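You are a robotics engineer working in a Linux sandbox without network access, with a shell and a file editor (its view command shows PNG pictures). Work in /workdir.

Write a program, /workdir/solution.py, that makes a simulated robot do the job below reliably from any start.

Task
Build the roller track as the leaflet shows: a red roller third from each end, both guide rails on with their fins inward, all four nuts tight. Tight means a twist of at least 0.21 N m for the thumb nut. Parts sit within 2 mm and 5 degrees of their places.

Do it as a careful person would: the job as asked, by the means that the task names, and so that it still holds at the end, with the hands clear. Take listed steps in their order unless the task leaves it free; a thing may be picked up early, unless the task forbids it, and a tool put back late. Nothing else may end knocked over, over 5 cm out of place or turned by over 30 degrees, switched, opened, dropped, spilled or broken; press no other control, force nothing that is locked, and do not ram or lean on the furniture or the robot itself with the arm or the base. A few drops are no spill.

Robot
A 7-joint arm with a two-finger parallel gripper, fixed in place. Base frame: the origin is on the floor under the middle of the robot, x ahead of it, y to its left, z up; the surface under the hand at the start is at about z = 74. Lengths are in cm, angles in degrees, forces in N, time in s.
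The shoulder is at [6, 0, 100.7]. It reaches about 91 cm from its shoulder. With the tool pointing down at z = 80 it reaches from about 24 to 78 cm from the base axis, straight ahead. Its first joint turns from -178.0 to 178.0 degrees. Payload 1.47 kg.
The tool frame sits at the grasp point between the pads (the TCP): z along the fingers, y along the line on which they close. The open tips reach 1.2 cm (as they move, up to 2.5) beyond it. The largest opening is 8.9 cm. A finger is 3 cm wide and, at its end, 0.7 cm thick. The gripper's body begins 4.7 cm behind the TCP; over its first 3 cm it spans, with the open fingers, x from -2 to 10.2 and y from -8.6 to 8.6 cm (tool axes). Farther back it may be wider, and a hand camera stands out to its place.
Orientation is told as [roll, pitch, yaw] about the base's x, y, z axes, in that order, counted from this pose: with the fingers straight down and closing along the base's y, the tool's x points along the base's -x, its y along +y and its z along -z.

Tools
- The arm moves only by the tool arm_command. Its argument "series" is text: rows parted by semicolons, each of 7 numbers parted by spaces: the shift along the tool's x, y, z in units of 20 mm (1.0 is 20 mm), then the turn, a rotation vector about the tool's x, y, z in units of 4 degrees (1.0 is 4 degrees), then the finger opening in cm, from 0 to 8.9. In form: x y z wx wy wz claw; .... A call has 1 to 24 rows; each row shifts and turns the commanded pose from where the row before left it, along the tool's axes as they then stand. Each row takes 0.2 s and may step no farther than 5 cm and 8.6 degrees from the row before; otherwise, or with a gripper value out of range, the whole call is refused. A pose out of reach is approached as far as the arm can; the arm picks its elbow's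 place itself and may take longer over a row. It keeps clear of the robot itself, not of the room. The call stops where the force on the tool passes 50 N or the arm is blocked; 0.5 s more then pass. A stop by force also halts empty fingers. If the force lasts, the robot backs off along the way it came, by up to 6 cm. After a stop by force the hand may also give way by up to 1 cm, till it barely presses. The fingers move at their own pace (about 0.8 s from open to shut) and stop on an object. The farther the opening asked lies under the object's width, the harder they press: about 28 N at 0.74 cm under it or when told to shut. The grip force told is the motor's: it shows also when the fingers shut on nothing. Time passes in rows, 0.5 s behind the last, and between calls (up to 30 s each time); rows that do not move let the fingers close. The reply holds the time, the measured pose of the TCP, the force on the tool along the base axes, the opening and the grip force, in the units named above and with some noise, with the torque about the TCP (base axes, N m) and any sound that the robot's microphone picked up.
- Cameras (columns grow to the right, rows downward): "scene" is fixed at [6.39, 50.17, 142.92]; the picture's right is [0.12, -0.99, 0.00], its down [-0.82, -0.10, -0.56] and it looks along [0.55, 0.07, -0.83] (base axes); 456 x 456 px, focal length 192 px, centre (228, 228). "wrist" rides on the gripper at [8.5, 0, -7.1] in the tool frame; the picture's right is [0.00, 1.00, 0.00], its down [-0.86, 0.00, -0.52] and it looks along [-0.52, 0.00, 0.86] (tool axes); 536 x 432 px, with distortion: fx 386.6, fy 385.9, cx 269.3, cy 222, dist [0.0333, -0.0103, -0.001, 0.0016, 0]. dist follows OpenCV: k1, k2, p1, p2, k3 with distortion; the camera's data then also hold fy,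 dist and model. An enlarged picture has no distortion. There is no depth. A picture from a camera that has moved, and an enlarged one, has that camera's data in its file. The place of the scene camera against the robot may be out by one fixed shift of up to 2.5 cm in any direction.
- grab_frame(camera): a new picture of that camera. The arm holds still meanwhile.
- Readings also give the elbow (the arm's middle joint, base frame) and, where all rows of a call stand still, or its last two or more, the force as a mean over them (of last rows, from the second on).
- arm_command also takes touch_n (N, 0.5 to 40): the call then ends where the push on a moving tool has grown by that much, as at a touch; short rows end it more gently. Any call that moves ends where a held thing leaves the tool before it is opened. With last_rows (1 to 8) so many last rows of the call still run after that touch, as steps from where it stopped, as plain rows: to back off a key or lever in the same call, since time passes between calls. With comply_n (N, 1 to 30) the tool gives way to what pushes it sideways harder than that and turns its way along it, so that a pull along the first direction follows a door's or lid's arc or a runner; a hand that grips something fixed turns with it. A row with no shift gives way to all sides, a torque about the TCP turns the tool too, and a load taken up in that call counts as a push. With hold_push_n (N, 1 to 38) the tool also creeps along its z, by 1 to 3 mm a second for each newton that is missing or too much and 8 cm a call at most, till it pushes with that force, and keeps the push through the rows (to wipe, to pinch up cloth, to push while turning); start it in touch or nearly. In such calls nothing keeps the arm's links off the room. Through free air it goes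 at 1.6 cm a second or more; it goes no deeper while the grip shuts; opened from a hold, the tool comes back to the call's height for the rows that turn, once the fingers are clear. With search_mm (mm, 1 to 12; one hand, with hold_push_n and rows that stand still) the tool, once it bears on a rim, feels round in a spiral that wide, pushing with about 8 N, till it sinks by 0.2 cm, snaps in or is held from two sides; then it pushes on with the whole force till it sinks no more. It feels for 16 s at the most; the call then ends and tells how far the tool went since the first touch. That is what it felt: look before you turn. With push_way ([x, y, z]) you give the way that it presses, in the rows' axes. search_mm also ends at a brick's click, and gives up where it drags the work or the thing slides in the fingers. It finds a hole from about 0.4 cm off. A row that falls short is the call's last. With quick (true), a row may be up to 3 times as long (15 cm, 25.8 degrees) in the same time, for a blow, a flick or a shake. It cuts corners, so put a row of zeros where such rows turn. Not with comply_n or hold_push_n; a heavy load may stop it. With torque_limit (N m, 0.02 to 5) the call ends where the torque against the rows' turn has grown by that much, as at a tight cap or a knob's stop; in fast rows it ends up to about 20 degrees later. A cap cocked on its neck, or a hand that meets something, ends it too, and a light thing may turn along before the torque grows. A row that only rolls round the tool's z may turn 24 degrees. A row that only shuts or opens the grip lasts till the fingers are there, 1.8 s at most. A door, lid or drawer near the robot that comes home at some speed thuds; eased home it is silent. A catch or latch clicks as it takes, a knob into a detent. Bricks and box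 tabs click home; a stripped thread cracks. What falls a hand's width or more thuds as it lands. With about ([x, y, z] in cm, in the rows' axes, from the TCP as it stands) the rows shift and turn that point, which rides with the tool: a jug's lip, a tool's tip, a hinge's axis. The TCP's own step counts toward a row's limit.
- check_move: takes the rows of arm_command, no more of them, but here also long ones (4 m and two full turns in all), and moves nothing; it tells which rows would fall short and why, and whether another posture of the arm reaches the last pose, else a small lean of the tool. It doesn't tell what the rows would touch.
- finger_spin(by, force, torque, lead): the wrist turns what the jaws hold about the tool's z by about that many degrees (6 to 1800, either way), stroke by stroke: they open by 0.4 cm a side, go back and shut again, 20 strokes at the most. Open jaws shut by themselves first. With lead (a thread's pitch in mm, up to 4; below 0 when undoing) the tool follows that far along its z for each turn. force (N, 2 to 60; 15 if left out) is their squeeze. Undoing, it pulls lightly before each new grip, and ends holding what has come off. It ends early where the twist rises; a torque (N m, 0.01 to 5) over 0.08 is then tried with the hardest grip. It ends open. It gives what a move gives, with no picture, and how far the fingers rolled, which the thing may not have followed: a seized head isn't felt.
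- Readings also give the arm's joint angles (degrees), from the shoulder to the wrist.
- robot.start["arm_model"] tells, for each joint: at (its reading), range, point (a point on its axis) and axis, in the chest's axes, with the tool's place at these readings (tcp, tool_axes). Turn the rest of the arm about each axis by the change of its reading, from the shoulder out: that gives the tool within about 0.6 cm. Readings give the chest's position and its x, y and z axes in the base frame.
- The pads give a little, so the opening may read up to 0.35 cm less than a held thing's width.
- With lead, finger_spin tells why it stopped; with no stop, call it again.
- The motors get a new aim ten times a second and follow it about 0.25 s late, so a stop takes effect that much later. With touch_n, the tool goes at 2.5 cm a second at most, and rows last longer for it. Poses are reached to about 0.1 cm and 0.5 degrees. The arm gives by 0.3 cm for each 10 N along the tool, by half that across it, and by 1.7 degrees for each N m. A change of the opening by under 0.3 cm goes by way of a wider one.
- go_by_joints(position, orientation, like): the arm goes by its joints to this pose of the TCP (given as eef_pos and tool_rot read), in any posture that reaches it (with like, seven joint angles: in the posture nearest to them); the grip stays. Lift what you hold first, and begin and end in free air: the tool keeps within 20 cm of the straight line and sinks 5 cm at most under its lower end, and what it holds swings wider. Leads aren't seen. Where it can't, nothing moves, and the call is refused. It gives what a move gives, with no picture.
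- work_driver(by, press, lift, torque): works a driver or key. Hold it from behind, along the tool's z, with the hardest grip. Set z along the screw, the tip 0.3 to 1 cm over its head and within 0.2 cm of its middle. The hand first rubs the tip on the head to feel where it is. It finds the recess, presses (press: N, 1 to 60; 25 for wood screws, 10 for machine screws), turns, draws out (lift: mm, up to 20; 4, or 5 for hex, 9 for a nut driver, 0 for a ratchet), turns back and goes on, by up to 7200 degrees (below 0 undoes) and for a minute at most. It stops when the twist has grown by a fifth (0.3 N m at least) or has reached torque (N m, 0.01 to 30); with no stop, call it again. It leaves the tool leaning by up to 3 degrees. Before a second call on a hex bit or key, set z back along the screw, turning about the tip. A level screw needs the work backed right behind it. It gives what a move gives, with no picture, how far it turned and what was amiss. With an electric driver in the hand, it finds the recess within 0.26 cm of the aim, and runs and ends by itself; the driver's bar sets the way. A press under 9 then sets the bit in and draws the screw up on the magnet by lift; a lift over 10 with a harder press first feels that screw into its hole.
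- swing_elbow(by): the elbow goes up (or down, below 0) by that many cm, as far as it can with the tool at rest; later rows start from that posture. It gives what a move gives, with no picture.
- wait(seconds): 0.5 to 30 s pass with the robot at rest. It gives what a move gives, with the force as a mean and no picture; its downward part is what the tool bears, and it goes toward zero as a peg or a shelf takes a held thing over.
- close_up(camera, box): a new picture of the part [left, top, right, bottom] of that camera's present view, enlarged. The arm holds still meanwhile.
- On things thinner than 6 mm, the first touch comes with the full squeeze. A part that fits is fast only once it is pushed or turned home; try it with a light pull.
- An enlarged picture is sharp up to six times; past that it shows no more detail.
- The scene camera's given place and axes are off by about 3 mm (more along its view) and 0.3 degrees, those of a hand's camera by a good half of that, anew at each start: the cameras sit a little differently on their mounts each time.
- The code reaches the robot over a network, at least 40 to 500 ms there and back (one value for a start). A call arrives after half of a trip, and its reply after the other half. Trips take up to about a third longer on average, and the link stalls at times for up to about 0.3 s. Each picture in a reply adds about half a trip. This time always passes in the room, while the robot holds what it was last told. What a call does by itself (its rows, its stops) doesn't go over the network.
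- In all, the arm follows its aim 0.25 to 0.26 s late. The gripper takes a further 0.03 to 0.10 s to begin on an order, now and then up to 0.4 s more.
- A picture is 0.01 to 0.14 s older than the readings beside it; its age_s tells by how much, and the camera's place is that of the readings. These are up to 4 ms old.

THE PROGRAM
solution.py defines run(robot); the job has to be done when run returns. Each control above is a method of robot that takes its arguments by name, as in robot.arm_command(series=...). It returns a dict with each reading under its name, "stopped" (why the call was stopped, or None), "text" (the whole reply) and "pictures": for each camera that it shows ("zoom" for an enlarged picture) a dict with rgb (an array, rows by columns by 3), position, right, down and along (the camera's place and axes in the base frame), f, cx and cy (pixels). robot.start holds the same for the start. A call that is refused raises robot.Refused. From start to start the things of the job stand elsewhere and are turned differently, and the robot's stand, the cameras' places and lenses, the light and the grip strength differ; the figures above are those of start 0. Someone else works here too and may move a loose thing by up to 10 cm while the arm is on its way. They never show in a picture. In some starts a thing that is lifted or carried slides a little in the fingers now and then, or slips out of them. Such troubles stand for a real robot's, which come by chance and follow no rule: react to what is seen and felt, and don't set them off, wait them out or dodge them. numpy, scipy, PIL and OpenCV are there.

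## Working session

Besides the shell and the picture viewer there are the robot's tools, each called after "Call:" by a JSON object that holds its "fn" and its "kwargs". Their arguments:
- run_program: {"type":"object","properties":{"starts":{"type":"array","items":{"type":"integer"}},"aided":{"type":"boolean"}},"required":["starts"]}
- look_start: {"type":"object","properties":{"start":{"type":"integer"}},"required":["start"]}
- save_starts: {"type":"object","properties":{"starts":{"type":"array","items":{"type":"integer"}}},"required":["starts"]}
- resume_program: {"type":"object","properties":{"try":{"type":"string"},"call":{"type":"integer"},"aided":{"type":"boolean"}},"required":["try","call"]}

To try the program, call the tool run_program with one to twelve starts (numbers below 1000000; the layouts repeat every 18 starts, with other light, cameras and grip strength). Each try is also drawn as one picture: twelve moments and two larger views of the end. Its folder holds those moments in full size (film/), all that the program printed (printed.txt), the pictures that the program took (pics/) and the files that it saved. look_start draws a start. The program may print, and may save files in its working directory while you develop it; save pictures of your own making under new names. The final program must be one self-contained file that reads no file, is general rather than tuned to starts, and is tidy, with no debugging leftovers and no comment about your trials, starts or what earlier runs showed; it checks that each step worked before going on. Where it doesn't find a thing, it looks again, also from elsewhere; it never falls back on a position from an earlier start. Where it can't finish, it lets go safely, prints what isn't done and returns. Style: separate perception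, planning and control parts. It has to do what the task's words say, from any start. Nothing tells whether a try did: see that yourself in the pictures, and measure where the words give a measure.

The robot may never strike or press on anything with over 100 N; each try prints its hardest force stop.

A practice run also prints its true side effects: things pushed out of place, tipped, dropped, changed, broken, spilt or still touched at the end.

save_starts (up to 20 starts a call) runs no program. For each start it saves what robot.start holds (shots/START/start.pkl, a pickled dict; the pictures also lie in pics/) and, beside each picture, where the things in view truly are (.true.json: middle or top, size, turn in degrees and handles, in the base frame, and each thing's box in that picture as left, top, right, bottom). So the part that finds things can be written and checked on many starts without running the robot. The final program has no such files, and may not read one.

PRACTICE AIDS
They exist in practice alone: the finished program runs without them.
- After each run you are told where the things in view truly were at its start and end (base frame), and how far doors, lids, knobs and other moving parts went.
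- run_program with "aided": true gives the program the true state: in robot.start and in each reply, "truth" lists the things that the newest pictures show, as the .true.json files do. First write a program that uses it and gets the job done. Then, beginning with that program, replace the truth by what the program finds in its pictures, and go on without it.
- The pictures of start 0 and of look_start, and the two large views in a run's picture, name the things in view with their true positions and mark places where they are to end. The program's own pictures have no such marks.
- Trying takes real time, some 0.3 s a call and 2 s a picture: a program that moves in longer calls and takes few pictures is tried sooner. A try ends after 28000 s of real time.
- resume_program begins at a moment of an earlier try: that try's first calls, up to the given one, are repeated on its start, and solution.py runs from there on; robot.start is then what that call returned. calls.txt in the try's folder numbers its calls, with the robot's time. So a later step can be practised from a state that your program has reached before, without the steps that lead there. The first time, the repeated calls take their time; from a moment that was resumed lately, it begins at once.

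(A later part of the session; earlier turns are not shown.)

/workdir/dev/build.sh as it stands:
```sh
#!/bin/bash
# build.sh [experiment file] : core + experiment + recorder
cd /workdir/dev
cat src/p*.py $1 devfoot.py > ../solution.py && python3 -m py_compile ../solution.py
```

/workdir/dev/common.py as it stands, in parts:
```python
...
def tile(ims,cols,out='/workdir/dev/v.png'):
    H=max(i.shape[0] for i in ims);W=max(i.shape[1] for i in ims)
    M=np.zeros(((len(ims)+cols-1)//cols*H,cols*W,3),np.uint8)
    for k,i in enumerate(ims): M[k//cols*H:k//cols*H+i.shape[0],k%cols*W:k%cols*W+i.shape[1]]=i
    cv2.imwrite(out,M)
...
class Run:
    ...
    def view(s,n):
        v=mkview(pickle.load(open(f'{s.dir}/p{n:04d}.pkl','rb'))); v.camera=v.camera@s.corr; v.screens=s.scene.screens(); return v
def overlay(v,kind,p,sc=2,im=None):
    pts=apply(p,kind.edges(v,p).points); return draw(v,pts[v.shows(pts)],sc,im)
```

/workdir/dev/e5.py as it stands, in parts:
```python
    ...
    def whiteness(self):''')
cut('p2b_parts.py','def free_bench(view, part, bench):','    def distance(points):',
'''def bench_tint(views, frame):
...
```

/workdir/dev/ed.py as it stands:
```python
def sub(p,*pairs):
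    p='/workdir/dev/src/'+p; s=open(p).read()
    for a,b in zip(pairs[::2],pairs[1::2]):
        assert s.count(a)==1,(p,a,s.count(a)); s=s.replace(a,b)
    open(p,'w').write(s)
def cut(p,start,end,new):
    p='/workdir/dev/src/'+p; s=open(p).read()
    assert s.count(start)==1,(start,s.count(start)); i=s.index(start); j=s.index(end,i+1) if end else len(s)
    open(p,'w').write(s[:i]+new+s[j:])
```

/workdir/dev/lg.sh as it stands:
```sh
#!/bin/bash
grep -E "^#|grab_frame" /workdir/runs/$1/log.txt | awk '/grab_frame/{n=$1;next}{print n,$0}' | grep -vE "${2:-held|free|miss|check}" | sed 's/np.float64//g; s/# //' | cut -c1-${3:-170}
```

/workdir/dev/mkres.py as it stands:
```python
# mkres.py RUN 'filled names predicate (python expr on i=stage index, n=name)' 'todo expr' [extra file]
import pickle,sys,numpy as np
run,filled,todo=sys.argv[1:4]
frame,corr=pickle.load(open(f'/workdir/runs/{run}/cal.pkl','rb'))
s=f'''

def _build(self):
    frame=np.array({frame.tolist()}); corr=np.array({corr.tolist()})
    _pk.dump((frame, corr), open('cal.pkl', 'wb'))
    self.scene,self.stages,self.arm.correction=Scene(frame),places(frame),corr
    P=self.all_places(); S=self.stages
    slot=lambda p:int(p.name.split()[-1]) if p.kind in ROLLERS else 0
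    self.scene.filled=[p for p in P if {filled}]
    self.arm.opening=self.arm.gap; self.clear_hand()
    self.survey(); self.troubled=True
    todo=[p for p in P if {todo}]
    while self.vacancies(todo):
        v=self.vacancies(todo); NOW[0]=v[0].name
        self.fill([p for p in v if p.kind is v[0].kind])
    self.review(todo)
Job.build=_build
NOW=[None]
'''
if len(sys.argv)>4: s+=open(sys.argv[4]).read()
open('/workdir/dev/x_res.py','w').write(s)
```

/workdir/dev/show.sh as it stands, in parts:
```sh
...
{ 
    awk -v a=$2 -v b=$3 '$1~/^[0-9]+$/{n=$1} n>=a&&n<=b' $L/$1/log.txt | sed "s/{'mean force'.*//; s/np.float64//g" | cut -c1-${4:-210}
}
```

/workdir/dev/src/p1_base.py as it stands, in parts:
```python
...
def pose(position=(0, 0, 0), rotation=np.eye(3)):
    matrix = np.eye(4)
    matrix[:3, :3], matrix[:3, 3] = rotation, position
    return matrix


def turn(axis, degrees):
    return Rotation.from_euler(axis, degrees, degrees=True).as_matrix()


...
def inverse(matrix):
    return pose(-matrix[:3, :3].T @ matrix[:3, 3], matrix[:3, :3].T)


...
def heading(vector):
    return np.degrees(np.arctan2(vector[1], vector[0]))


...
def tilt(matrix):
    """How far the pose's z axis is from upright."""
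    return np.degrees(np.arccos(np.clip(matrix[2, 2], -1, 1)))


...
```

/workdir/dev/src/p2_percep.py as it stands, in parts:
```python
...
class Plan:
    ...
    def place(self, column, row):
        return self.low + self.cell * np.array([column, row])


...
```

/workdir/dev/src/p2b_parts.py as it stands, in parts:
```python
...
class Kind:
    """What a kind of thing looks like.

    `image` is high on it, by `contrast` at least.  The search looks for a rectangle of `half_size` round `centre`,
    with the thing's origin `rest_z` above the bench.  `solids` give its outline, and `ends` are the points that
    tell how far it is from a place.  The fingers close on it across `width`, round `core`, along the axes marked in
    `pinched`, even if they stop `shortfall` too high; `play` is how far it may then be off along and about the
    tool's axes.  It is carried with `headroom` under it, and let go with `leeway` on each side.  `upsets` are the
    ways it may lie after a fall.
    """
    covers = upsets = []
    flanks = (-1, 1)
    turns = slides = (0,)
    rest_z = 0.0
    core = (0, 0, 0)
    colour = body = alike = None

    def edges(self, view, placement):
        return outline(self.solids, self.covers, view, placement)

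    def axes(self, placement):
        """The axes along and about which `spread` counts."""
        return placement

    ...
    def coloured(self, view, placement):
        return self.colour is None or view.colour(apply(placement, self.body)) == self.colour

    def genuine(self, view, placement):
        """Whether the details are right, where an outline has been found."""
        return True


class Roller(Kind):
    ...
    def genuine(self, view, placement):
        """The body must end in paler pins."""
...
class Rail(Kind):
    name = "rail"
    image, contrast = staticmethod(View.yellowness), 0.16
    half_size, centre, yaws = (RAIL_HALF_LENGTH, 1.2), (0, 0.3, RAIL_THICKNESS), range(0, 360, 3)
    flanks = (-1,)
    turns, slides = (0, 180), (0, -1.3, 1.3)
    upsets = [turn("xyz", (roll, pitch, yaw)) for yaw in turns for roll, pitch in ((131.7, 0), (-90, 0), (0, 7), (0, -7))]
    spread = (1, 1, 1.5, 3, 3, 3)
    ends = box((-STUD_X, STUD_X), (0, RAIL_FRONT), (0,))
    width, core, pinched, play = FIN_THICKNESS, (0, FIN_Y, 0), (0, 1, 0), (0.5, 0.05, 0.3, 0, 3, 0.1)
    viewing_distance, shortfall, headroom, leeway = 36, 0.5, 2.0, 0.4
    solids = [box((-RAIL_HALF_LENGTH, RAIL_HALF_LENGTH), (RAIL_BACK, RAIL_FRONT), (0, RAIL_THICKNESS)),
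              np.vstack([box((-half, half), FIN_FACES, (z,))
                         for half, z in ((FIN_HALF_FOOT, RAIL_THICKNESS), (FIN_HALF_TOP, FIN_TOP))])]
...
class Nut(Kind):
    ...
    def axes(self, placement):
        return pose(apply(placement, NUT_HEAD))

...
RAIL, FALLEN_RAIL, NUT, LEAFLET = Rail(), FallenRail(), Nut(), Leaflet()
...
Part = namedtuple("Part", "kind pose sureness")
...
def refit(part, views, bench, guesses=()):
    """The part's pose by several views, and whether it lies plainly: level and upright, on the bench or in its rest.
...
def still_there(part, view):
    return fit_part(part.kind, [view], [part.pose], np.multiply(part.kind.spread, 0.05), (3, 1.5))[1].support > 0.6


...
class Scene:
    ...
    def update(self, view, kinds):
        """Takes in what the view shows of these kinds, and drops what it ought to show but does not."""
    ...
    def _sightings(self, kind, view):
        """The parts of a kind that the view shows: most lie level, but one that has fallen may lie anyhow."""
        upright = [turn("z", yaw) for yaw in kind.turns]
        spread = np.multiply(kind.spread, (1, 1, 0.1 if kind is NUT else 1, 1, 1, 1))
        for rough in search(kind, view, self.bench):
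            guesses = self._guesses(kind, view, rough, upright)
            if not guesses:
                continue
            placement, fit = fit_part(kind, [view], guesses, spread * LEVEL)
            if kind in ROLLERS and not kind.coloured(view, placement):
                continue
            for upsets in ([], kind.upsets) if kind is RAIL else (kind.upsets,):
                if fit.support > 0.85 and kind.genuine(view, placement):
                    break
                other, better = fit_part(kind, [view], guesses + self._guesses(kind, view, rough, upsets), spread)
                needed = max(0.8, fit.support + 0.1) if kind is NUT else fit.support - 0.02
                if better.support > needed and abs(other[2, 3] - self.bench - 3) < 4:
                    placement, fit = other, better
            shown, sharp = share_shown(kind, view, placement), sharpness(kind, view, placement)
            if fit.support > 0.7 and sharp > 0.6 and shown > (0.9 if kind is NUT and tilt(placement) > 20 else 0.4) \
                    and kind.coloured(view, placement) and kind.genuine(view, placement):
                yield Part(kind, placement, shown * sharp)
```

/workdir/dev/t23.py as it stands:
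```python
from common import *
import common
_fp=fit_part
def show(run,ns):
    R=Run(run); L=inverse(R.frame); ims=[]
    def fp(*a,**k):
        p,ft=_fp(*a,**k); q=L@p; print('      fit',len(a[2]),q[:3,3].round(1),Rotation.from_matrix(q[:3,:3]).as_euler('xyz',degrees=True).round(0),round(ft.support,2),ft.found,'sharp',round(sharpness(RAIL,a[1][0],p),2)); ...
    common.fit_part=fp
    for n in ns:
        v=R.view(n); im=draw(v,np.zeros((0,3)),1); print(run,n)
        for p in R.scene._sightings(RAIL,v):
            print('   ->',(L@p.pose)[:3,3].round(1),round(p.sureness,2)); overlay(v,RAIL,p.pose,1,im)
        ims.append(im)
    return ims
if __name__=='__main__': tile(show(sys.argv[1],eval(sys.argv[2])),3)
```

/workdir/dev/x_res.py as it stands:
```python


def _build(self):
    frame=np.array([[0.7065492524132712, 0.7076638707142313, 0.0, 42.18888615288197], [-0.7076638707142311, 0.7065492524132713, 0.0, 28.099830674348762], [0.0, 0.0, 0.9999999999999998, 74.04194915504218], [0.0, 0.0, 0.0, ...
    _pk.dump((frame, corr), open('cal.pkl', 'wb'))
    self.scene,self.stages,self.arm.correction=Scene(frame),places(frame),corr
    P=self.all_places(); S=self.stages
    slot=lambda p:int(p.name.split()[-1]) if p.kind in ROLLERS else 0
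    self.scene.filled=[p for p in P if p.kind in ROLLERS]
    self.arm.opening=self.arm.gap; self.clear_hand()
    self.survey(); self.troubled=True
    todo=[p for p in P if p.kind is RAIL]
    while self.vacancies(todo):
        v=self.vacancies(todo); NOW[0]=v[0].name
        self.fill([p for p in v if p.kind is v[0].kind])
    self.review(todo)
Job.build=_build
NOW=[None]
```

```bash
cd /workdir/dev; python3 t23.py 023_start49 '[2,8,12,30,32,38]'
```

```text
023_start49 2
      fit 6 [ 2.5 13.2  0. ] [ 0. -0. -0.] 0.56 141 sharp 0.55
      fit 6 [ 2.6 12.5  3.6] [-21.   8.   1.] 0.77 205 sharp 0.74
      fit 30 [ 2.6 12.5  3.6] [-21.   8.   1.] 0.77 205 sharp 0.74
   -> [ 2.6 12.5  3.6] 0.74
      fit 6 [ 2.7 15.  -0. ] [  0.  -0. 179.] 0.67 164 sharp 0.47
      fit 6 [ 2.7 14.9  0.1] [  7.  -2. 180.] 0.66 163 sharp 0.48
      fit 30 [ 1.7 13.6  2.2] [-99.  -2.  -1.] 0.77 202 sharp 0.59
      fit 6 [ 0.7 14.1 -0. ] [0. 0. 3.] 0.32 76 sharp 0.45
      fit 6 [ 1.2 13.9  0.7] [-1.  6.  4.] 0.32 77 sharp 0.47
      fit 30 [ 1.8 13.7  1.9] [-99.   0.  -1.] 0.77 200 sharp 0.56
      fit 6 [14.5 32.1 -0. ] [ -0.   0. -13.] 0.17 43 sharp 0.25
      fit 6 [16.2 32.3 -1.4] [-5.  3. -9.] 0.2 49 sharp 0.25
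      fit 30 [15.3 32.1  1.2] [123.  -1. -10.] 0.31 79 sharp 0.24
023_start49 8
      fit 6 [ 2.5 13.8  0. ] [ -0.  -0. 180.] 0.64 188 sharp 0.64
      fit 6 [ 2.6 13.8  0.2] [ -2.  -0. 180.] 0.62 187 sharp 0.63
      fit 30 [ 2.5 13.8  0.2] [ -2.   0. 180.] 0.63 189 sharp 0.64
      fit 6 [ 0.8 14.6  0. ] [  -0.   -0. -179.] 0.33 98 sharp 0.43
      fit 6 [ 1.9 14.9  1.2] [ -5.  -6. 179.] 0.54 164 sharp 0.5
      fit 30 [ 2.2 15.   2.2] [ -3.  -4. 179.] 0.55 173 sharp 0.5
      fit 6 [14.5 31.   0. ] [  0.  -0. -12.] 0.27 42 sharp 0.41
      fit 6 [14.4 31.1  1.5] [  1.   1. 172.] 0.24 35 sharp 0.31
      fit 30 [12.5 29.9  3.3] [  1.   7. -12.] 0.35 64 sharp 0.33
      fit 6 [ 2.6 14.7  0. ] [  0.  -0. 176.] 0.39 101 sharp 0.57
      fit 6 [ 1.9 15.   2.5] [  4.  -2. 176.] 0.36 97 sharp 0.55
      fit 30 [ 2.5 15.2  4.3] [  3. -12. 174.] 0.37 107 sharp 0.5
023_start49 12
      fit 6 [ 2.5 13.8  0. ] [ -0.  -0. 180.] 0.63 184 sharp 0.66
      fit 6 [ 2.5 13.8  0.2] [ -2.  -0. 180.] 0.62 190 sharp 0.64
      fit 30 [ 2.5 13.8  0.2] [ -2.  -0. 180.] 0.62 190 sharp 0.64
      fit 6 [ 0.7 14.   0. ] [0. 0. 3.] 0.37 95 sharp 0.44
      fit 6 [ 1.6 14.3  2.3] [ 2. -1.  4.] 0.37 101 sharp 0.43
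      fit 30 [ 2.2 13.3  2.7] [-85.   5.  -1.] 0.7 226 sharp 0.62
      fit 6 [ 4.3 14.4 -0. ] [  0.   0. 177.] 0.4 109 sharp 0.54
      fit 6 [ 2.4 14.8  2.8] [  3.  -7. 176.] 0.39 112 sharp 0.55
      fit 30 [ 1.8 13.   0.4] [120.   9. 179.] 0.54 166 sharp 0.58
      fit 6 [12.8 31.2  0. ] [  0.  -0. -13.] 0.28 46 sharp 0.38
      fit 6 [11.9 30.8  1.8] [  2.  -1. -13.] 0.28 44 sharp 0.39
      fit 30 [15.  29.8  1.9] [ -0.   8. -11.] 0.41 54 sharp 0.31
023_start49 30
      fit 6 [ 2.6 13.7  0. ] [ -0.   0. 180.] 0.54 136 sharp 0.54
      fit 6 [ 2.2 13.3  2.8] [ 2.  8. -1.] 0.56 144 sharp 0.55
      fit 30 [ 2.2 13.2  5.4] [145.  -7. 179.] 0.75 198 sharp 0.76
   -> [ 2.2 13.2  5.4] 0.73
      fit 6 [ 5.2 13.8  0. ] [ 0. -0. -3.] 0.37 81 sharp 0.46
      fit 6 [ 1.3 14.8  2.3] [ -5.  -1. 179.] 0.55 145 sharp 0.39
      fit 30 [ 1.  13.6  6.9] [-102.   10.   -1.] 0.7 199 sharp 0.48
      fit 6 [ 0.1 14.4  0. ] [  -0.   -0. -177.] 0.33 81 sharp 0.4
      fit 6 [ 0.7 14.1  3.1] [1. 1. 3.] 0.35 84 sharp 0.39
      fit 30 [ 0.7 13.3  2.2] [-81.  -1.  -1.] 0.56 146 sharp 0.41
023_start49 32
      fit 6 [ 2.5 13.8  0. ] [ -0.  -0. 180.] 0.61 180 sharp 0.62
      fit 6 [ 2.6 13.9  0.2] [ -2.  -1. 180.] 0.63 185 sharp 0.62
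      fit 30 [ 2.6 13.9  0.2] [ -2.  -1. 180.] 0.63 185 sharp 0.62
      fit 6 [ 2.5 14.6  0. ] [  -0.   -0. -180.] 0.36 106 sharp 0.44
      fit 6 [ 1.6 14.9  0.6] [ -7.  -7. 178.] 0.57 165 sharp 0.52
      fit 30 [ 1.6 14.9  0.6] [ -7.  -7. 178.] 0.57 165 sharp 0.52
      fit 6 [15.5 30.4  0. ] [ -0.  -0. -13.] 0.31 65 sharp 0.3
      fit 6 [15.6 29.7  1.9] [  0.   0. -13.] 0.34 64 sharp 0.3
      fit 30 [15.6 29.7  1.9] [  0.   0. -13.] 0.34 64 sharp 0.3
023_start49 38
      fit 6 [ 2.6 13.8  0. ] [ -0.   0. 180.] 0.68 149 sharp 0.73
      fit 6 [ 2.8 12.3  3.4] [-14.   7.   1.] 0.75 240 sharp 0.74
      fit 30 [ 2.4 12.3  3.3] [-14.   7.   1.] 0.74 242 sharp 0.74
   -> [ 2.4 12.3  3.3] 0.74
      fit 6 [ 2.5 15.   0. ] [  0.   0. 179.] 0.58 149 sharp 0.42
      fit 6 [ 0.3 15.7 -1.8] [   5.   -9. -178.] 0.69 195 sharp 0.54
      fit 30 [ 1.6 14.5 -0.9] [-94.   9.   2.] 0.74 214 sharp 0.63
   -> [ 1.6 14.5 -0.9] 0.63
      fit 6 [ 0.8 14.4  0. ] [-0.  0.  4.] 0.32 87 sharp 0.27
      fit 6 [ 1.4 14.2  0.9] [2. 5. 6.] 0.33 90 sharp 0.26
      fit 30 [ 1.6 14.5 -0.8] [-94.   9.   2.] 0.75 216 sharp 0.63
   -> [ 1.6 14.5 -0.8] 0.63
```

View /workdir/dev/v.png

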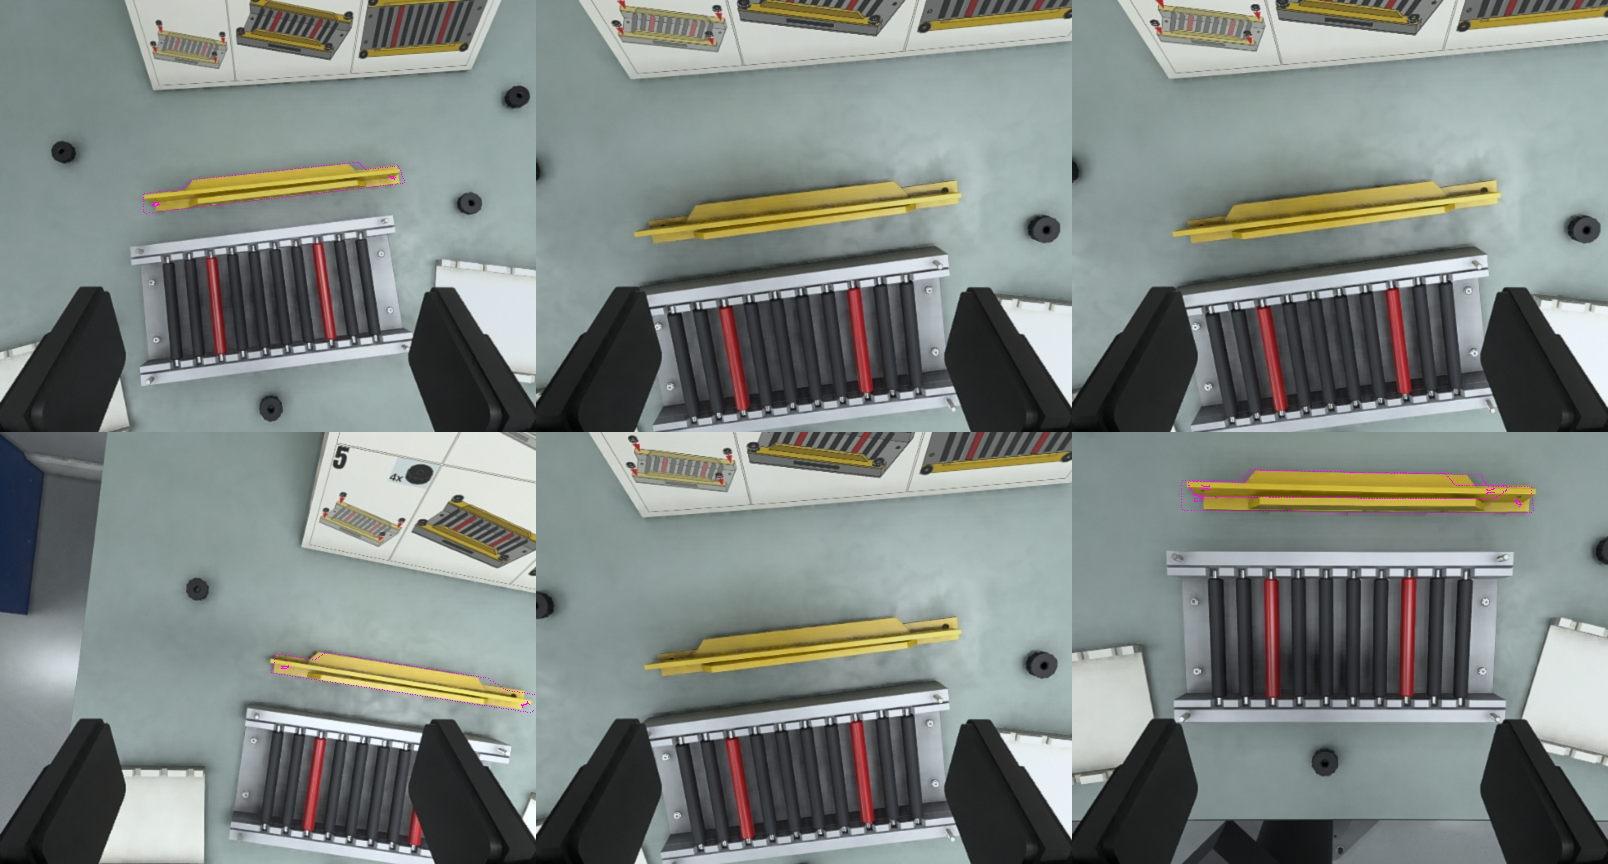

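```bash
cd /workdir/dev; cat > t24.py <<'EOF'
from common import *
R=Run('021_start49'); L=inverse(R.frame); S=R.scene
def d(p): q=L@p; return q[:3,3].round(1),Rotation.from_matrix(q[:3,:3]).as_euler('xyz',degrees=True).round(0)
vs=[R.view(n) for n in (252,254,266)]
ims=[]
for pos,rot in (((2.5,13.8,0),(0,0,180)),((2.2,13.3,2.7),(-85,5,-1)),((2.6,12.5,3.6),(-21,8,1)),((2.2,13.2,5.4),(145,-7,179))):
    p=Part(RAIL,R.frame@pose(pos,turn('xyz',rot)),.6); t=time.time()
    a,pl=refit(p,vs[:2],S.bench); print('two',*d(a),pl)
    b,pl=refit(p,vs,S.bench,[a]); print('three',*d(b),pl,still_there(p._replace(pose=b),vs[-1]),round(time.time()-t))
    ims+=[overlay(v,RAIL,b,1) for v in vs]
tile(ims,3)
EOF
python3 t24.py 2>&1 | sed 's/np.float64//g' | cut -c1-200
```

```text
# refit [53.758, 36.086, 74.276] tilt 1.457 dev 0.245 sup 0.824
two [ 2.5 13.8  0. ] [ -0.  -0. 180.] True
# rolls [(135, (0.77), (25.3)), (135, (0.77), (25.2)), (135, (0.77), (25.2)), (112, (0.72), (23.8)), (1, (0.86), (23.7)), (1, (0.86), (23.6))]
# refit [53.775, 36.047, 74.295] tilt 1.08 dev 0.267 sup 0.861
three [ 2.6 13.8  0. ] [ -0.   0. 180.] True True 4
# refit [53.031, 36.288, 75.999] tilt 85.573 dev 1.995 sup 0.795
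two [ 1.9 13.5  2. ] [-86.   0.  -1.] False
# rolls [(102, (0.84), (28.2)), (135, (0.77), (25.3)), (135, (0.77), (25.2)), (135, (0.77), (25.2)), (112, (0.73), (23.9)), (29, (0.73), (22.7))]
# refit [53.617, 36.174, 76.328] tilt 101.622 dev 2.568 sup 0.839
three [ 2.4 13.8  2.3] [-102.    1.   -0.] False True 4
# refit [53.431, 35.099, 76.741] tilt 30.179 dev 4.878 sup 0.444
two [ 3.  12.9  2.7] [-29.   9.   1.] False
# rolls [(135, (0.77), (25.3)), (135, (0.77), (25.3)), (134, (0.77), (25.2)), (112, (0.73), (24.0)), (112, (0.73), (24.0)), (1, (0.86), (23.7))]
# refit [53.775, 36.048, 74.293] tilt 1.086 dev 0.266 sup 0.861
three [ 2.6 13.8  0. ] [ -0.   0. 180.] True True 4
# refit [53.057, 35.593, 77.132] tilt 137.469 dev 4.616 sup 0.666
two [ 2.4 13.   3.1] [137.  -1. 180.] False
# rolls [(134, (0.77), (25.4)), (135, (0.77), (25.4)), (135, (0.77), (25.3)), (0, (0.86), (24.0)), (112, (0.73), (23.9)), (112, (0.73), (23.9))]
# refit [53.766, 36.036, 74.351] tilt 0.052 dev 0.322 sup 0.86
three [ 2.6 13.8  0. ] [ -0.   0. 180.] True True 4
```

```bash
cd /workdir/dev; python3 - <<'EOF'
exec(open('ed.py').read())
sub('p2b_parts.py','''            if fit.support > 0.7 and sharp > 0.6 and shown > (0.9 if kind is NUT and tilt(placement) > 20 else 0.4) \\
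''','''            if min(fit.support, sharp + 0.1) > kind.clarity and shown > (0.9 if kind is NUT and tilt(placement) > 20 else 0.4) \\
''','''    rest_z = 0.0
    core =''','''    rest_z, clarity = 0.0, 0.7
    core =''','''    flanks = (-1,)
    turns, slides''','''    flanks, clarity = (-1,), 0.58
    turns, slides''','''    with the thing's origin `rest_z` above the bench.  `solids` give its outline, and `ends` are the points that
    tell how far it is from a place.  The fingers close on it across `width`, round `core`, along the axes marked in
    `pinched`, even if they stop `shortfall` too high; `play` is how far it may then be off along and about the
    tool's axes.  It is carried with `headroom` under it, and let go with `leeway` on each side.  `upsets` are the
    ways it may lie after a fall.
''','''    with the thing's origin `rest_z` above the bench.  `solids` give its outline, of which the share `clarity` must
    show, and `ends` are the points that tell how far it is from a place.  The fingers close on it across `width`,
    round `core`, along the axes marked in `pinched`, even if they stop `shortfall` too high; `play` is how far it
    may then be off along and about the tool's axes.  It is carried with `headroom` under it, and let go with
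    `leeway` on each side.  `upsets` are the ways it may lie after a fall.
''')
EOF
cat > t25.py <<'EOF'
from common import *
import re
# rail sightings in all survey + rail-stage views of natural runs
for run in sys.argv[1:]:
    R=Run(run); L=inverse(R.frame); log=open(R.dir+'/log.txt').read().split('\n'); ns=[]; 
    for i,l in enumerate(log):
        if l.startswith('# hint') and 'rail' in [m for m in log[:i] if m.startswith('# =====')][-1]: ns.append(int(log[i-1].split()[0]))
    S=R.scene
    for n in R.have[6:9]+ns[:3]:
        S.parts=[]; S.update(R.view(n),[RAIL]); print(run,n,[((L@p.pose)[:3,3].round(1).tolist(),round(heading((L@p.pose)[:3,0])),round(tilt(p.pose)),round(float(p.sureness),2)) for p in S.parts],flush=True)
EOF
(python3 t25.py 016_start0 016_start1 016_start9 016_start17 023_start49 > o0.txt 2>&1 & python3 t25.py 021_start39 021_start51 021_start20 020_start25 > o1.txt 2>&1; wait); cat o0.txt o1.txt
```

```text
016_start0 15 [([-1.3, 16.9, 0.0], 3, 0, 0.89), ([-0.9, 11.7, 0.0], -179, 0, 0.98)]
016_start0 17 [([-2.4, 11.2, -0.3], -178, 150, 0.37)]
016_start0 19 [([2.5, 11.1, 1.6], -179, 2, 0.34)]
016_start0 204 [([-1.3, 16.7, 0.0], 3, 0, 0.98), ([-0.9, 11.6, 0.0], -179, 0, 0.87)]
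016_start0 223 [([-0.8, 11.6, 0.0], -179, 0, 0.99)]
016_start1 16 [([-2.0, 14.0, 0.0], -179, 0, 0.73), ([3.7, 17.6, -0.0], 0, 0, 0.57)]
016_start1 18 [([0.1, 17.7, 0.0], 0, 0, 0.84), ([-0.3, 14.0, 0.0], -180, 0, 0.88)]
016_start1 20 [([-2.0, 13.6, -0.3], -179, 151, 0.37)]
016_start1 206 [([0.0, 17.6, 0.0], 0, 0, 1.0), ([-0.4, 13.9, 0.0], -180, 0, 0.97)]
016_start1 225 [([-0.4, 13.9, 0.0], -180, 0, 1.0)]
016_start9 15 [([0.2, 19.8, 0.0], -10, 0, 0.91), ([6.2, 10.2, 0.0], 176, 0, 0.92)]
016_start9 17 [([-2.0, 19.7, 2.0], 171, 2, 0.25)]
016_start9 19 [([9.6, 9.6, 1.4], 176, 3, 0.39), ([2.6, 19.2, 0.3], -14, 9, 0.32)]
016_start9 203 [([0.1, 19.7, 0.0], -10, 0, 1.0), ([1.1, 9.4, 2.5], -4, 89, 0.49)]
016_start9 227 [([6.1, 10.2, 0.3], 176, 4, 1.0), ([11.0, -6.2, 5.1], 0, 5, 0.48)]
016_start9 234 [([6.2, 10.1, 0.0], 176, 0, 0.99), ([4.2, -7.3, 3.6], 0, 0, 0.4)]
016_start17 17 []
016_start17 19 [([-2.7, 9.9, -0.0], 179, 0, 0.7), ([-3.2, 15.9, 0.0], 2, 0, 0.7)]
016_start17 21 [([-2.5, 9.9, 0.0], 179, 0, 0.48), ([-3.2, 15.9, 0.0], 2, 0, 0.81)]
016_start17 209 [([-3.2, 15.8, 0.0], 2, 0, 0.96), ([-2.7, 9.2, -0.0], -1, 0, 0.43)]
016_start17 229 [([-2.8, 9.9, 0.3], 179, 6, 0.81), ([-0.9, -7.3, 3.6], 0, 0, 0.7)]
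016_start17 238 [([-2.8, 9.8, 0.3], 179, 6, 0.83)]
023_start49 14 [([-1.3, 11.6, 5.5], 2, 11, 0.35), ([2.5, 14.4, 0.0], 0, 97, 0.27)]
023_start49 16 [([4.4, 13.2, 4.7], 178, 130, 0.62), ([1.5, 13.3, 2.4], -1, 85, 0.57)]
023_start49 18 [([3.3, 11.1, 5.1], 1, 3, 0.38)]
023_start49 8 [([2.5, 13.8, 0.2], 180, 2, 0.64)]
023_start49 12 [([2.5, 13.8, 0.2], 180, 2, 0.64), ([2.2, 13.3, 2.7], -1, 85, 0.62)]
023_start49 16 [([4.4, 13.2, 4.7], 178, 130, 0.62), ([1.5, 13.3, 2.4], -1, 85, 0.57)]
021_start39 15 [([2.3, 16.5, 0.0], 4, 0, 0.83), ([1.1, 10.9, 0.0], 180, 0, 0.94)]
021_start39 17 [([-1.1, 10.9, 0.3], -179, 6, 0.48), ([2.2, 16.4, 0.0], 4, 0, 0.38)]
021_start39 19 [([4.0, 16.0, 0.8], 4, 2, 0.24)]
021_start39 292 [([2.2, 16.3, 0.0], 4, 0, 0.99), ([1.2, 10.8, 0.0], 180, 0, 0.87)]
021_start39 312 [([1.4, 2.9, 3.6], -2, 2, 1.0), ([1.1, 10.8, 0.0], 180, 0, 1.0)]
021_start39 342 [([1.1, 10.8, 0.0], 180, 0, 0.99), ([1.0, -7.3, 3.6], 0, 0, 0.43)]
021_start51 15 [([3.0, 11.2, 0.0], -180, 0, 0.99), ([2.3, 15.5, 0.0], -2, 0, 0.98)]
021_start51 17 [([-0.4, 10.5, 1.6], -180, 1, 0.31)]
021_start51 19 [([3.1, 11.2, 0.0], -180, 0, 0.52), ([4.4, 15.6, -0.2], -6, 8, 0.32)]
021_start51 246 [([3.0, 11.1, 0.0], -180, 0, 0.99), ([2.3, 15.4, 0.0], -2, 0, 1.0)]
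021_start51 266 [([3.1, 11.0, 0.0], -180, 0, 1.0), ([2.1, 13.8, 2.1], -2, 96, 0.97)]
021_start51 268 [([3.0, 11.0, 0.0], -180, 0, 1.0), ([2.1, 13.8, 2.0], -1, 90, 0.98)]
021_start20 15 [([-0.0, 17.6, 0.0], 0, 0, 0.9), ([-0.6, 11.7, 0.0], -173, 0, 0.87)]
021_start20 17 [([-0.1, 17.6, 0.0], 0, 0, 0.48)]
021_start20 19 [([-0.5, 11.8, 0.0], -173, 0, 0.34), ([0.0, 17.6, 0.0], 0, 0, 0.4)]
021_start20 288 [([0.0, 17.6, 0.0], 0, 0, 0.98), ([-0.4, 11.7, 0.0], -173, 0, 0.89)]
021_start20 304 [([-0.6, 11.7, 0.0], -173, 0, 1.0), ([-0.1, 3.8, 3.6], -1, 0, 0.99)]
021_start20 331 [([-0.6, 11.8, 0.0], -173, 0, 1.0), ([-1.9, -7.3, 3.6], 0, 0, 0.63)]
020_start25 16 [([-2.5, 10.2, 0.0], 179, 0, 0.66), ([-1.9, 17.7, 1.5], -4, 134, 0.51)]
020_start25 18 [([-2.5, 10.3, 0.0], 179, 0, 0.59), ([3.8, 15.9, 0.0], -4, 0, 0.86)]
020_start25 20 []
020_start25 300 [([3.7, 15.8, 0.0], -4, 0, 1.0), ([4.2, 8.5, 0.3], -2, 106, 0.49)]
020_start25 316 [([-2.4, 10.2, 0.3], 179, 5, 0.92), ([1.7, 9.5, 2.9], -20, 76, 0.7)]
020_start25 318 [([0.8, 10.0, 4.0], -20, 76, 0.71), ([-2.3, 10.2, 0.3], 178, 4, 0.92)]
```

```bash
cd /workdir/dev; python3 - <<'EOF'
exec(open('ed.py').read())
cut('p2b_parts.py','''            if min(fit.support, sharp + 0.1) > kind.clarity''','''                yield Part(kind, placement, shown * sharp)''',
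'''            if shown > 0.9:
                clear = min(fit.support, sharp + 0.1) > kind.clarity
            else:
                clear = min(fit.support, sharp + 0.1) > Kind.clarity and shown > 0.4 and (kind is not NUT or tilt(placement) < 20)
            if clear and kind.coloured(view, placement) and kind.genuine(view, placement):
''')
sub('p2b_parts.py','''    flanks, clarity = (-1,), 0.58
''','''    flanks = (-1,)
    clarity = 0.58                 # it may lie in a heap with the other one
''')
EOF
python3 t25.py 016_start9 023_start49 2>&1 | cut -c1-200; python3 mkres.py 021_start49 'p.kind in ROLLERS' 'p.kind is RAIL' && ./build.sh x_res.py
```

```text
016_start9 15 [([0.2, 19.8, 0.0], -10, 0, 0.91), ([6.2, 10.2, 0.0], 176, 0, 0.92)]
016_start9 17 []
016_start9 19 []
016_start9 203 [([0.1, 19.7, 0.0], -10, 0, 1.0), ([1.1, 9.4, 2.5], -4, 89, 0.49)]
016_start9 227 [([6.1, 10.2, 0.3], 176, 4, 1.0), ([11.0, -6.2, 5.1], 0, 5, 0.48)]
016_start9 234 [([6.2, 10.1, 0.0], 176, 0, 0.99), ([4.2, -7.3, 3.6], 0, 0, 0.4)]
023_start49 14 [([-1.3, 11.6, 5.5], 2, 11, 0.35)]
023_start49 16 [([4.4, 13.2, 4.7], 178, 130, 0.62), ([1.5, 13.3, 2.4], -1, 85, 0.57)]
023_start49 18 [([3.3, 11.1, 5.1], 1, 3, 0.38)]
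023_start49 8 [([2.5, 13.8, 0.2], 180, 2, 0.64)]
023_start49 12 [([2.5, 13.8, 0.2], 180, 2, 0.64), ([2.2, 13.3, 2.7], -1, 85, 0.62)]
023_start49 16 [([4.4, 13.2, 4.7], 178, 130, 0.62), ([1.5, 13.3, 2.4], -1, 85, 0.57)]
```

Call:
{"fn": "resume_program", "kwargs": {"try": "runs/021_start49", "call": 236}}

```text
start 49: the program ran to its end; ended at 888 s after 144 calls; force stops 0; side effects: none; picture: runs/024_start49/film.png
truly, at the start (base frame, cm): roller middle [11.9, 45.5, 75.6], turned -37.0 degrees; roller middle [14.5, 43.5, 75.6], turned -37.0 degrees; brake roller middle [22.3, 37.5, 75.6], turned -37.0 degrees; roller middle [17.1, 41.5, 75.6], turned -37.0 degrees; roller middle [19.7, 39.5, 75.6], turned -37.0 degrees; roller middle [55.7, 6.8, 75.6], turned -58.0 degrees; roller middle [57.4, 4.0, 75.6], turned -58.0 degrees; brake roller middle [54.0, 9.6, 75.6], turned -58.0 degrees; roller middle [59.1, 1.2, 75.6], turned -58.0 degrees; roller middle [60.9, -1.7, 75.6], turned -58.0 degrees; guide rail middle [53.4, 35.7, 75.1], turned -45.0 degrees; guide rail middle [57.8, 40.3, 75.1], turned 135.0 degrees; thumb nut middle [32.0, 20.0, 74.7], turned 76.0 degrees; thumb nut middle [40.4, 60.4, 74.7], turned 49.0 degrees; thumb nut middle [66.9, 15.5, 74.7], turned 106.0 degrees; roller rest middle [17.1, 41.5, 74.9], turned -37.0 degrees
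truly, at the end (base frame, cm): roller middle [34.0, 36.4, 76.8], turned -45.0 degrees; roller middle [35.8, 34.6, 76.8], turned -45.0 degrees; brake roller middle [37.7, 32.7, 76.8], turned -45.0 degrees; roller middle [39.5, 30.9, 76.8], turned -45.0 degrees; roller middle [41.4, 29.1, 76.8], turned -45.0 degrees; roller middle [43.2, 27.3, 76.8], turned -45.0 degrees; roller middle [45.0, 25.4, 76.8], turned -45.0 degrees; brake roller middle [46.9, 23.6, 76.8], turned -45.0 degrees; roller middle [48.8, 21.7, 76.8], turned -45.0 degrees; roller middle [50.5, 19.8, 76.8], turned 135.0 degrees; guide rail middle [47.2, 33.0, 78.8], turned -45.0 degrees; guide rail middle [37.3, 23.2, 78.8], turned 135.0 degrees; thumb nut middle [32.0, 20.0, 74.7], turned 76.0 degrees; thumb nut middle [40.4, 60.4, 74.7], turned 49.0 degrees; thumb nut middle [66.9, 15.5, 74.7], turned 106.0 degrees; leaflet middle [75.1, 47.6, 87.3], turned -48.0 degrees
near guide rail: the fingers met something on the way down
near guide rail: the fingers met something on the way down
near guide rail: the fingers met something on the way down
Not done: near left nut, near right nut, far left nut, far right nut.
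```

```bash
cd /workdir/dev; ./lg.sh 024_start49 'free|miss|rolls|held' 190 | head -60; grep hold_push /workdir/runs/024_start49/log.txt | cut -c1-200
```

```text
6 leaflet [67.993, 41.192, 74.042] [('rail', [52.9, 35.1, 77.6], 0.74), ('rail', [53.1, 36.5, 75.9], 0.56), ('nut', [31.9, 20.0, 74.0], 1.0), ('rail', [49.9, 36.6, 79.8], 0.36), ('nut', [40.
6 ===== near guide rail 0
8 hint [52.881, 35.052, 77.641] 0.74 [([53.8, 36.1, 74.3], 0.61), ([53.2, 35.9, 76.8], 0.59)]
10 refit [52.923, 36.214, 76.061] tilt 87.741 dev 2.18 sup 0.807
16 refit [53.767, 36.076, 74.165] tilt 1.216 dev 0.144 sup 0.793
16 grasp [58.39, 29.364, 77.394] tw -74.71 lean 6.0 2.1 2.358 None
16 SETBACK the fingers met something on the way down
16 ===== near guide rail 1
26 hint [53.791, 36.071, 74.258] 0.613 [([53.7, 36.0, 74.0], 0.72), ([53.9, 37.3, 74.6], 0.54)]
28 refit [53.757, 36.025, 74.148] tilt 0.816 dev 0.109 sup 0.808
28 grasp [58.048, 29.026, 77.688] tw -74.506 lean 18.0 2.4 6.965 None
28 SETBACK the fingers met something on the way down
28 ===== near guide rail 2
39 hint [53.949, 37.291, 74.596] 0.541 [([53.7, 36.0, 74.0], 0.65), ([54.6, 36.6, 73.6], 0.57)]
39 refit [54.904, 36.4, 74.231] tilt 145.29 dev 3.014 sup 0.646
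44 refit [53.429, 36.191, 73.923] tilt 78.448 dev 2.352 sup 0.631
44 drag [50.695, 39.241, 77.719] [4.156, -4.328, 0.0]
52 hint [53.689, 36.026, 74.042] 0.652 [([53.8, 36.1, 74.2], 0.7)]
54 refit [53.759, 36.096, 74.265] tilt 1.565 dev 0.285 sup 0.81
54 grasp [47.34, 41.003, 77.242] tw 89.703 lean 0.0 1.9 0.497 None
54 SETBACK the fingers met something on the way down
54 ===== near guide rail 3
64 hint [53.729, 36.064, 74.042] 0.701 [([53.8, 36.1, 74.2], 0.81), ([56.3, 36.1, 74.5], 0.69)]
66 refit [53.721, 36.071, 74.074] tilt 0.238 dev 0.079 sup 0.857
66 grasp [57.994, 29.051, 77.6] tw -74.721 lean 18.0 1.8 9.467 None
75 height 0.406 [[-14.561, -0.026, 0.409], [14.438, 1.498, 0.398]]
88 check far guide rail 2 sup 0.969 off [0.077, 0.084, 0.342] True
88 ===== near guide rail 0
90 hint [56.288, 36.089, 74.453] 0.685 [([57.1, 40.1, 75.1], 0.86)]
92 hint [57.108, 40.135, 75.107] 0.856 [([57.1, 40.0, 74.5], 0.84)]
94 refit [57.023, 40.179, 73.768] tilt 43.357 dev 1.486 sup 0.749
99 refit [57.076, 40.154, 75.049] tilt 134.529 dev 2.735 sup 0.962
99 grasp [65.426, 29.57, 77.185] tw -72.203 lean 20.53 1.95 9.776 48
114 hint [42.334, 28.245, 78.388] 1.0 [([41.5, 27.7, 77.6], 1.0), ([48.4, 20.2, 80.2], 0.53)]
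116 refit [41.472, 27.771, 77.928] tilt 2.163 dev 3.908 sup 0.989
122 refit [41.513, 27.825, 78.173] tilt 1.591 dev 4.188 sup 0.924
122 grasp [37.517, 34.832, 81.426] tw 79.029 lean 1.591 1.9 0.386 None
129 height 0.136 [[-14.441, 0.038, 0.074], [14.558, 1.561, 0.197]]
138 check near guide rail 2 sup 0.966 off [0.026, 0.016, 0.45] True
142 check near guide rail 2 sup 0.972 off [0.032, 0.069, 0.23] True
144 check far guide rail 2 sup 0.954 off [0.03, 0.046, 0.244] True
59 arm_co 15 {'hold_push_n': 6} t 673.8 [45.46, 39.05, 78.15] [0.9, -0.1, -45.4] F [3.3, 4.2, 5.0] T [-0.03, 0.07, 0.0] g 1.9 0.0 J [23, 32, 24, 108, -19, 42, -77]  
```

```bash
cd /workdir/dev; ls; wc -l src/*; cat build.sh; cat lg.sh; ls /workdir/runs | tail -20
```

```text
ba0.py
build.sh
c2.npy
common.py
devfoot.py
e1.py
e2.py
e3.py
e4.py
e5.py
ed.py
feat_b.npy
feat_n.npy
frames.pkl
geo.py
lg.sh
lib0.py
m_scene0.png
m_scene1.png
m_wrist0.png
m_wrist1.png
mkres.py
mm.py
mont.py
n_stray.py
o0.txt
o1.txt
o2.txt
ortho0.py
show.sh
src
src_bak1
src_bak2
src_bak3
src_bak4
src_bak5
st0.pkl
st1.pkl
survey
t1.py
t10.py
t11.py
t12.py
t13.py
t14.py
t15.py
t16.py
t17.py
t18.py
t19.py
t2.py
t20.py
t21.py
t22.py
t23.py
t24.py
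t25.py
t3.py
t4.py
t5.py
t6.py
t7.py
t8.py
t9.py
t_cal.py
t_dim.py
t_false.py
t_feat.py
t_find.py
t_frame.py
t_hand.py
t_nut.py
t_parts.py
t_plan.py
t_scene.py
t_show.py
t_stat.py
v.png
x_all.py
x_body.py
x_cal.py
x_cfg.py
x_drop.py
x_head.py
x_m.py
x_nut.py
x_q.py
x_res.py
   201 src/p1_base.py
   304 src/p2_percep.py
   628 src/p2b_parts.py
   495 src/p3_plan.py
   125 src/p4_control.py
   466 src/p5_job.py
  2219 total
#!/bin/bash
# build.sh [experiment file] : core + experiment + recorder
cd /workdir/dev
cat src/p*.py $1 devfoot.py > ../solution.py && python3 -m py_compile ../solution.py
#!/bin/bash
grep -E "^#|grab_frame" /workdir/runs/$1/log.txt | awk '/grab_frame/{n=$1;next}{print n,$0}' | grep -vE "${2:-held|free|miss|check}" | sed 's/np.float64//g; s/# //' | cut -c1-${3:-170}
017_start15
017_start2
017_start3
017_start8
018_start12
018_start2
018_start6
018_start7
019_start6
020_start21
020_start25
020_start31
020_start33
021_start20
021_start39
021_start49
021_start51
022_start49
023_start49
024_start49
```

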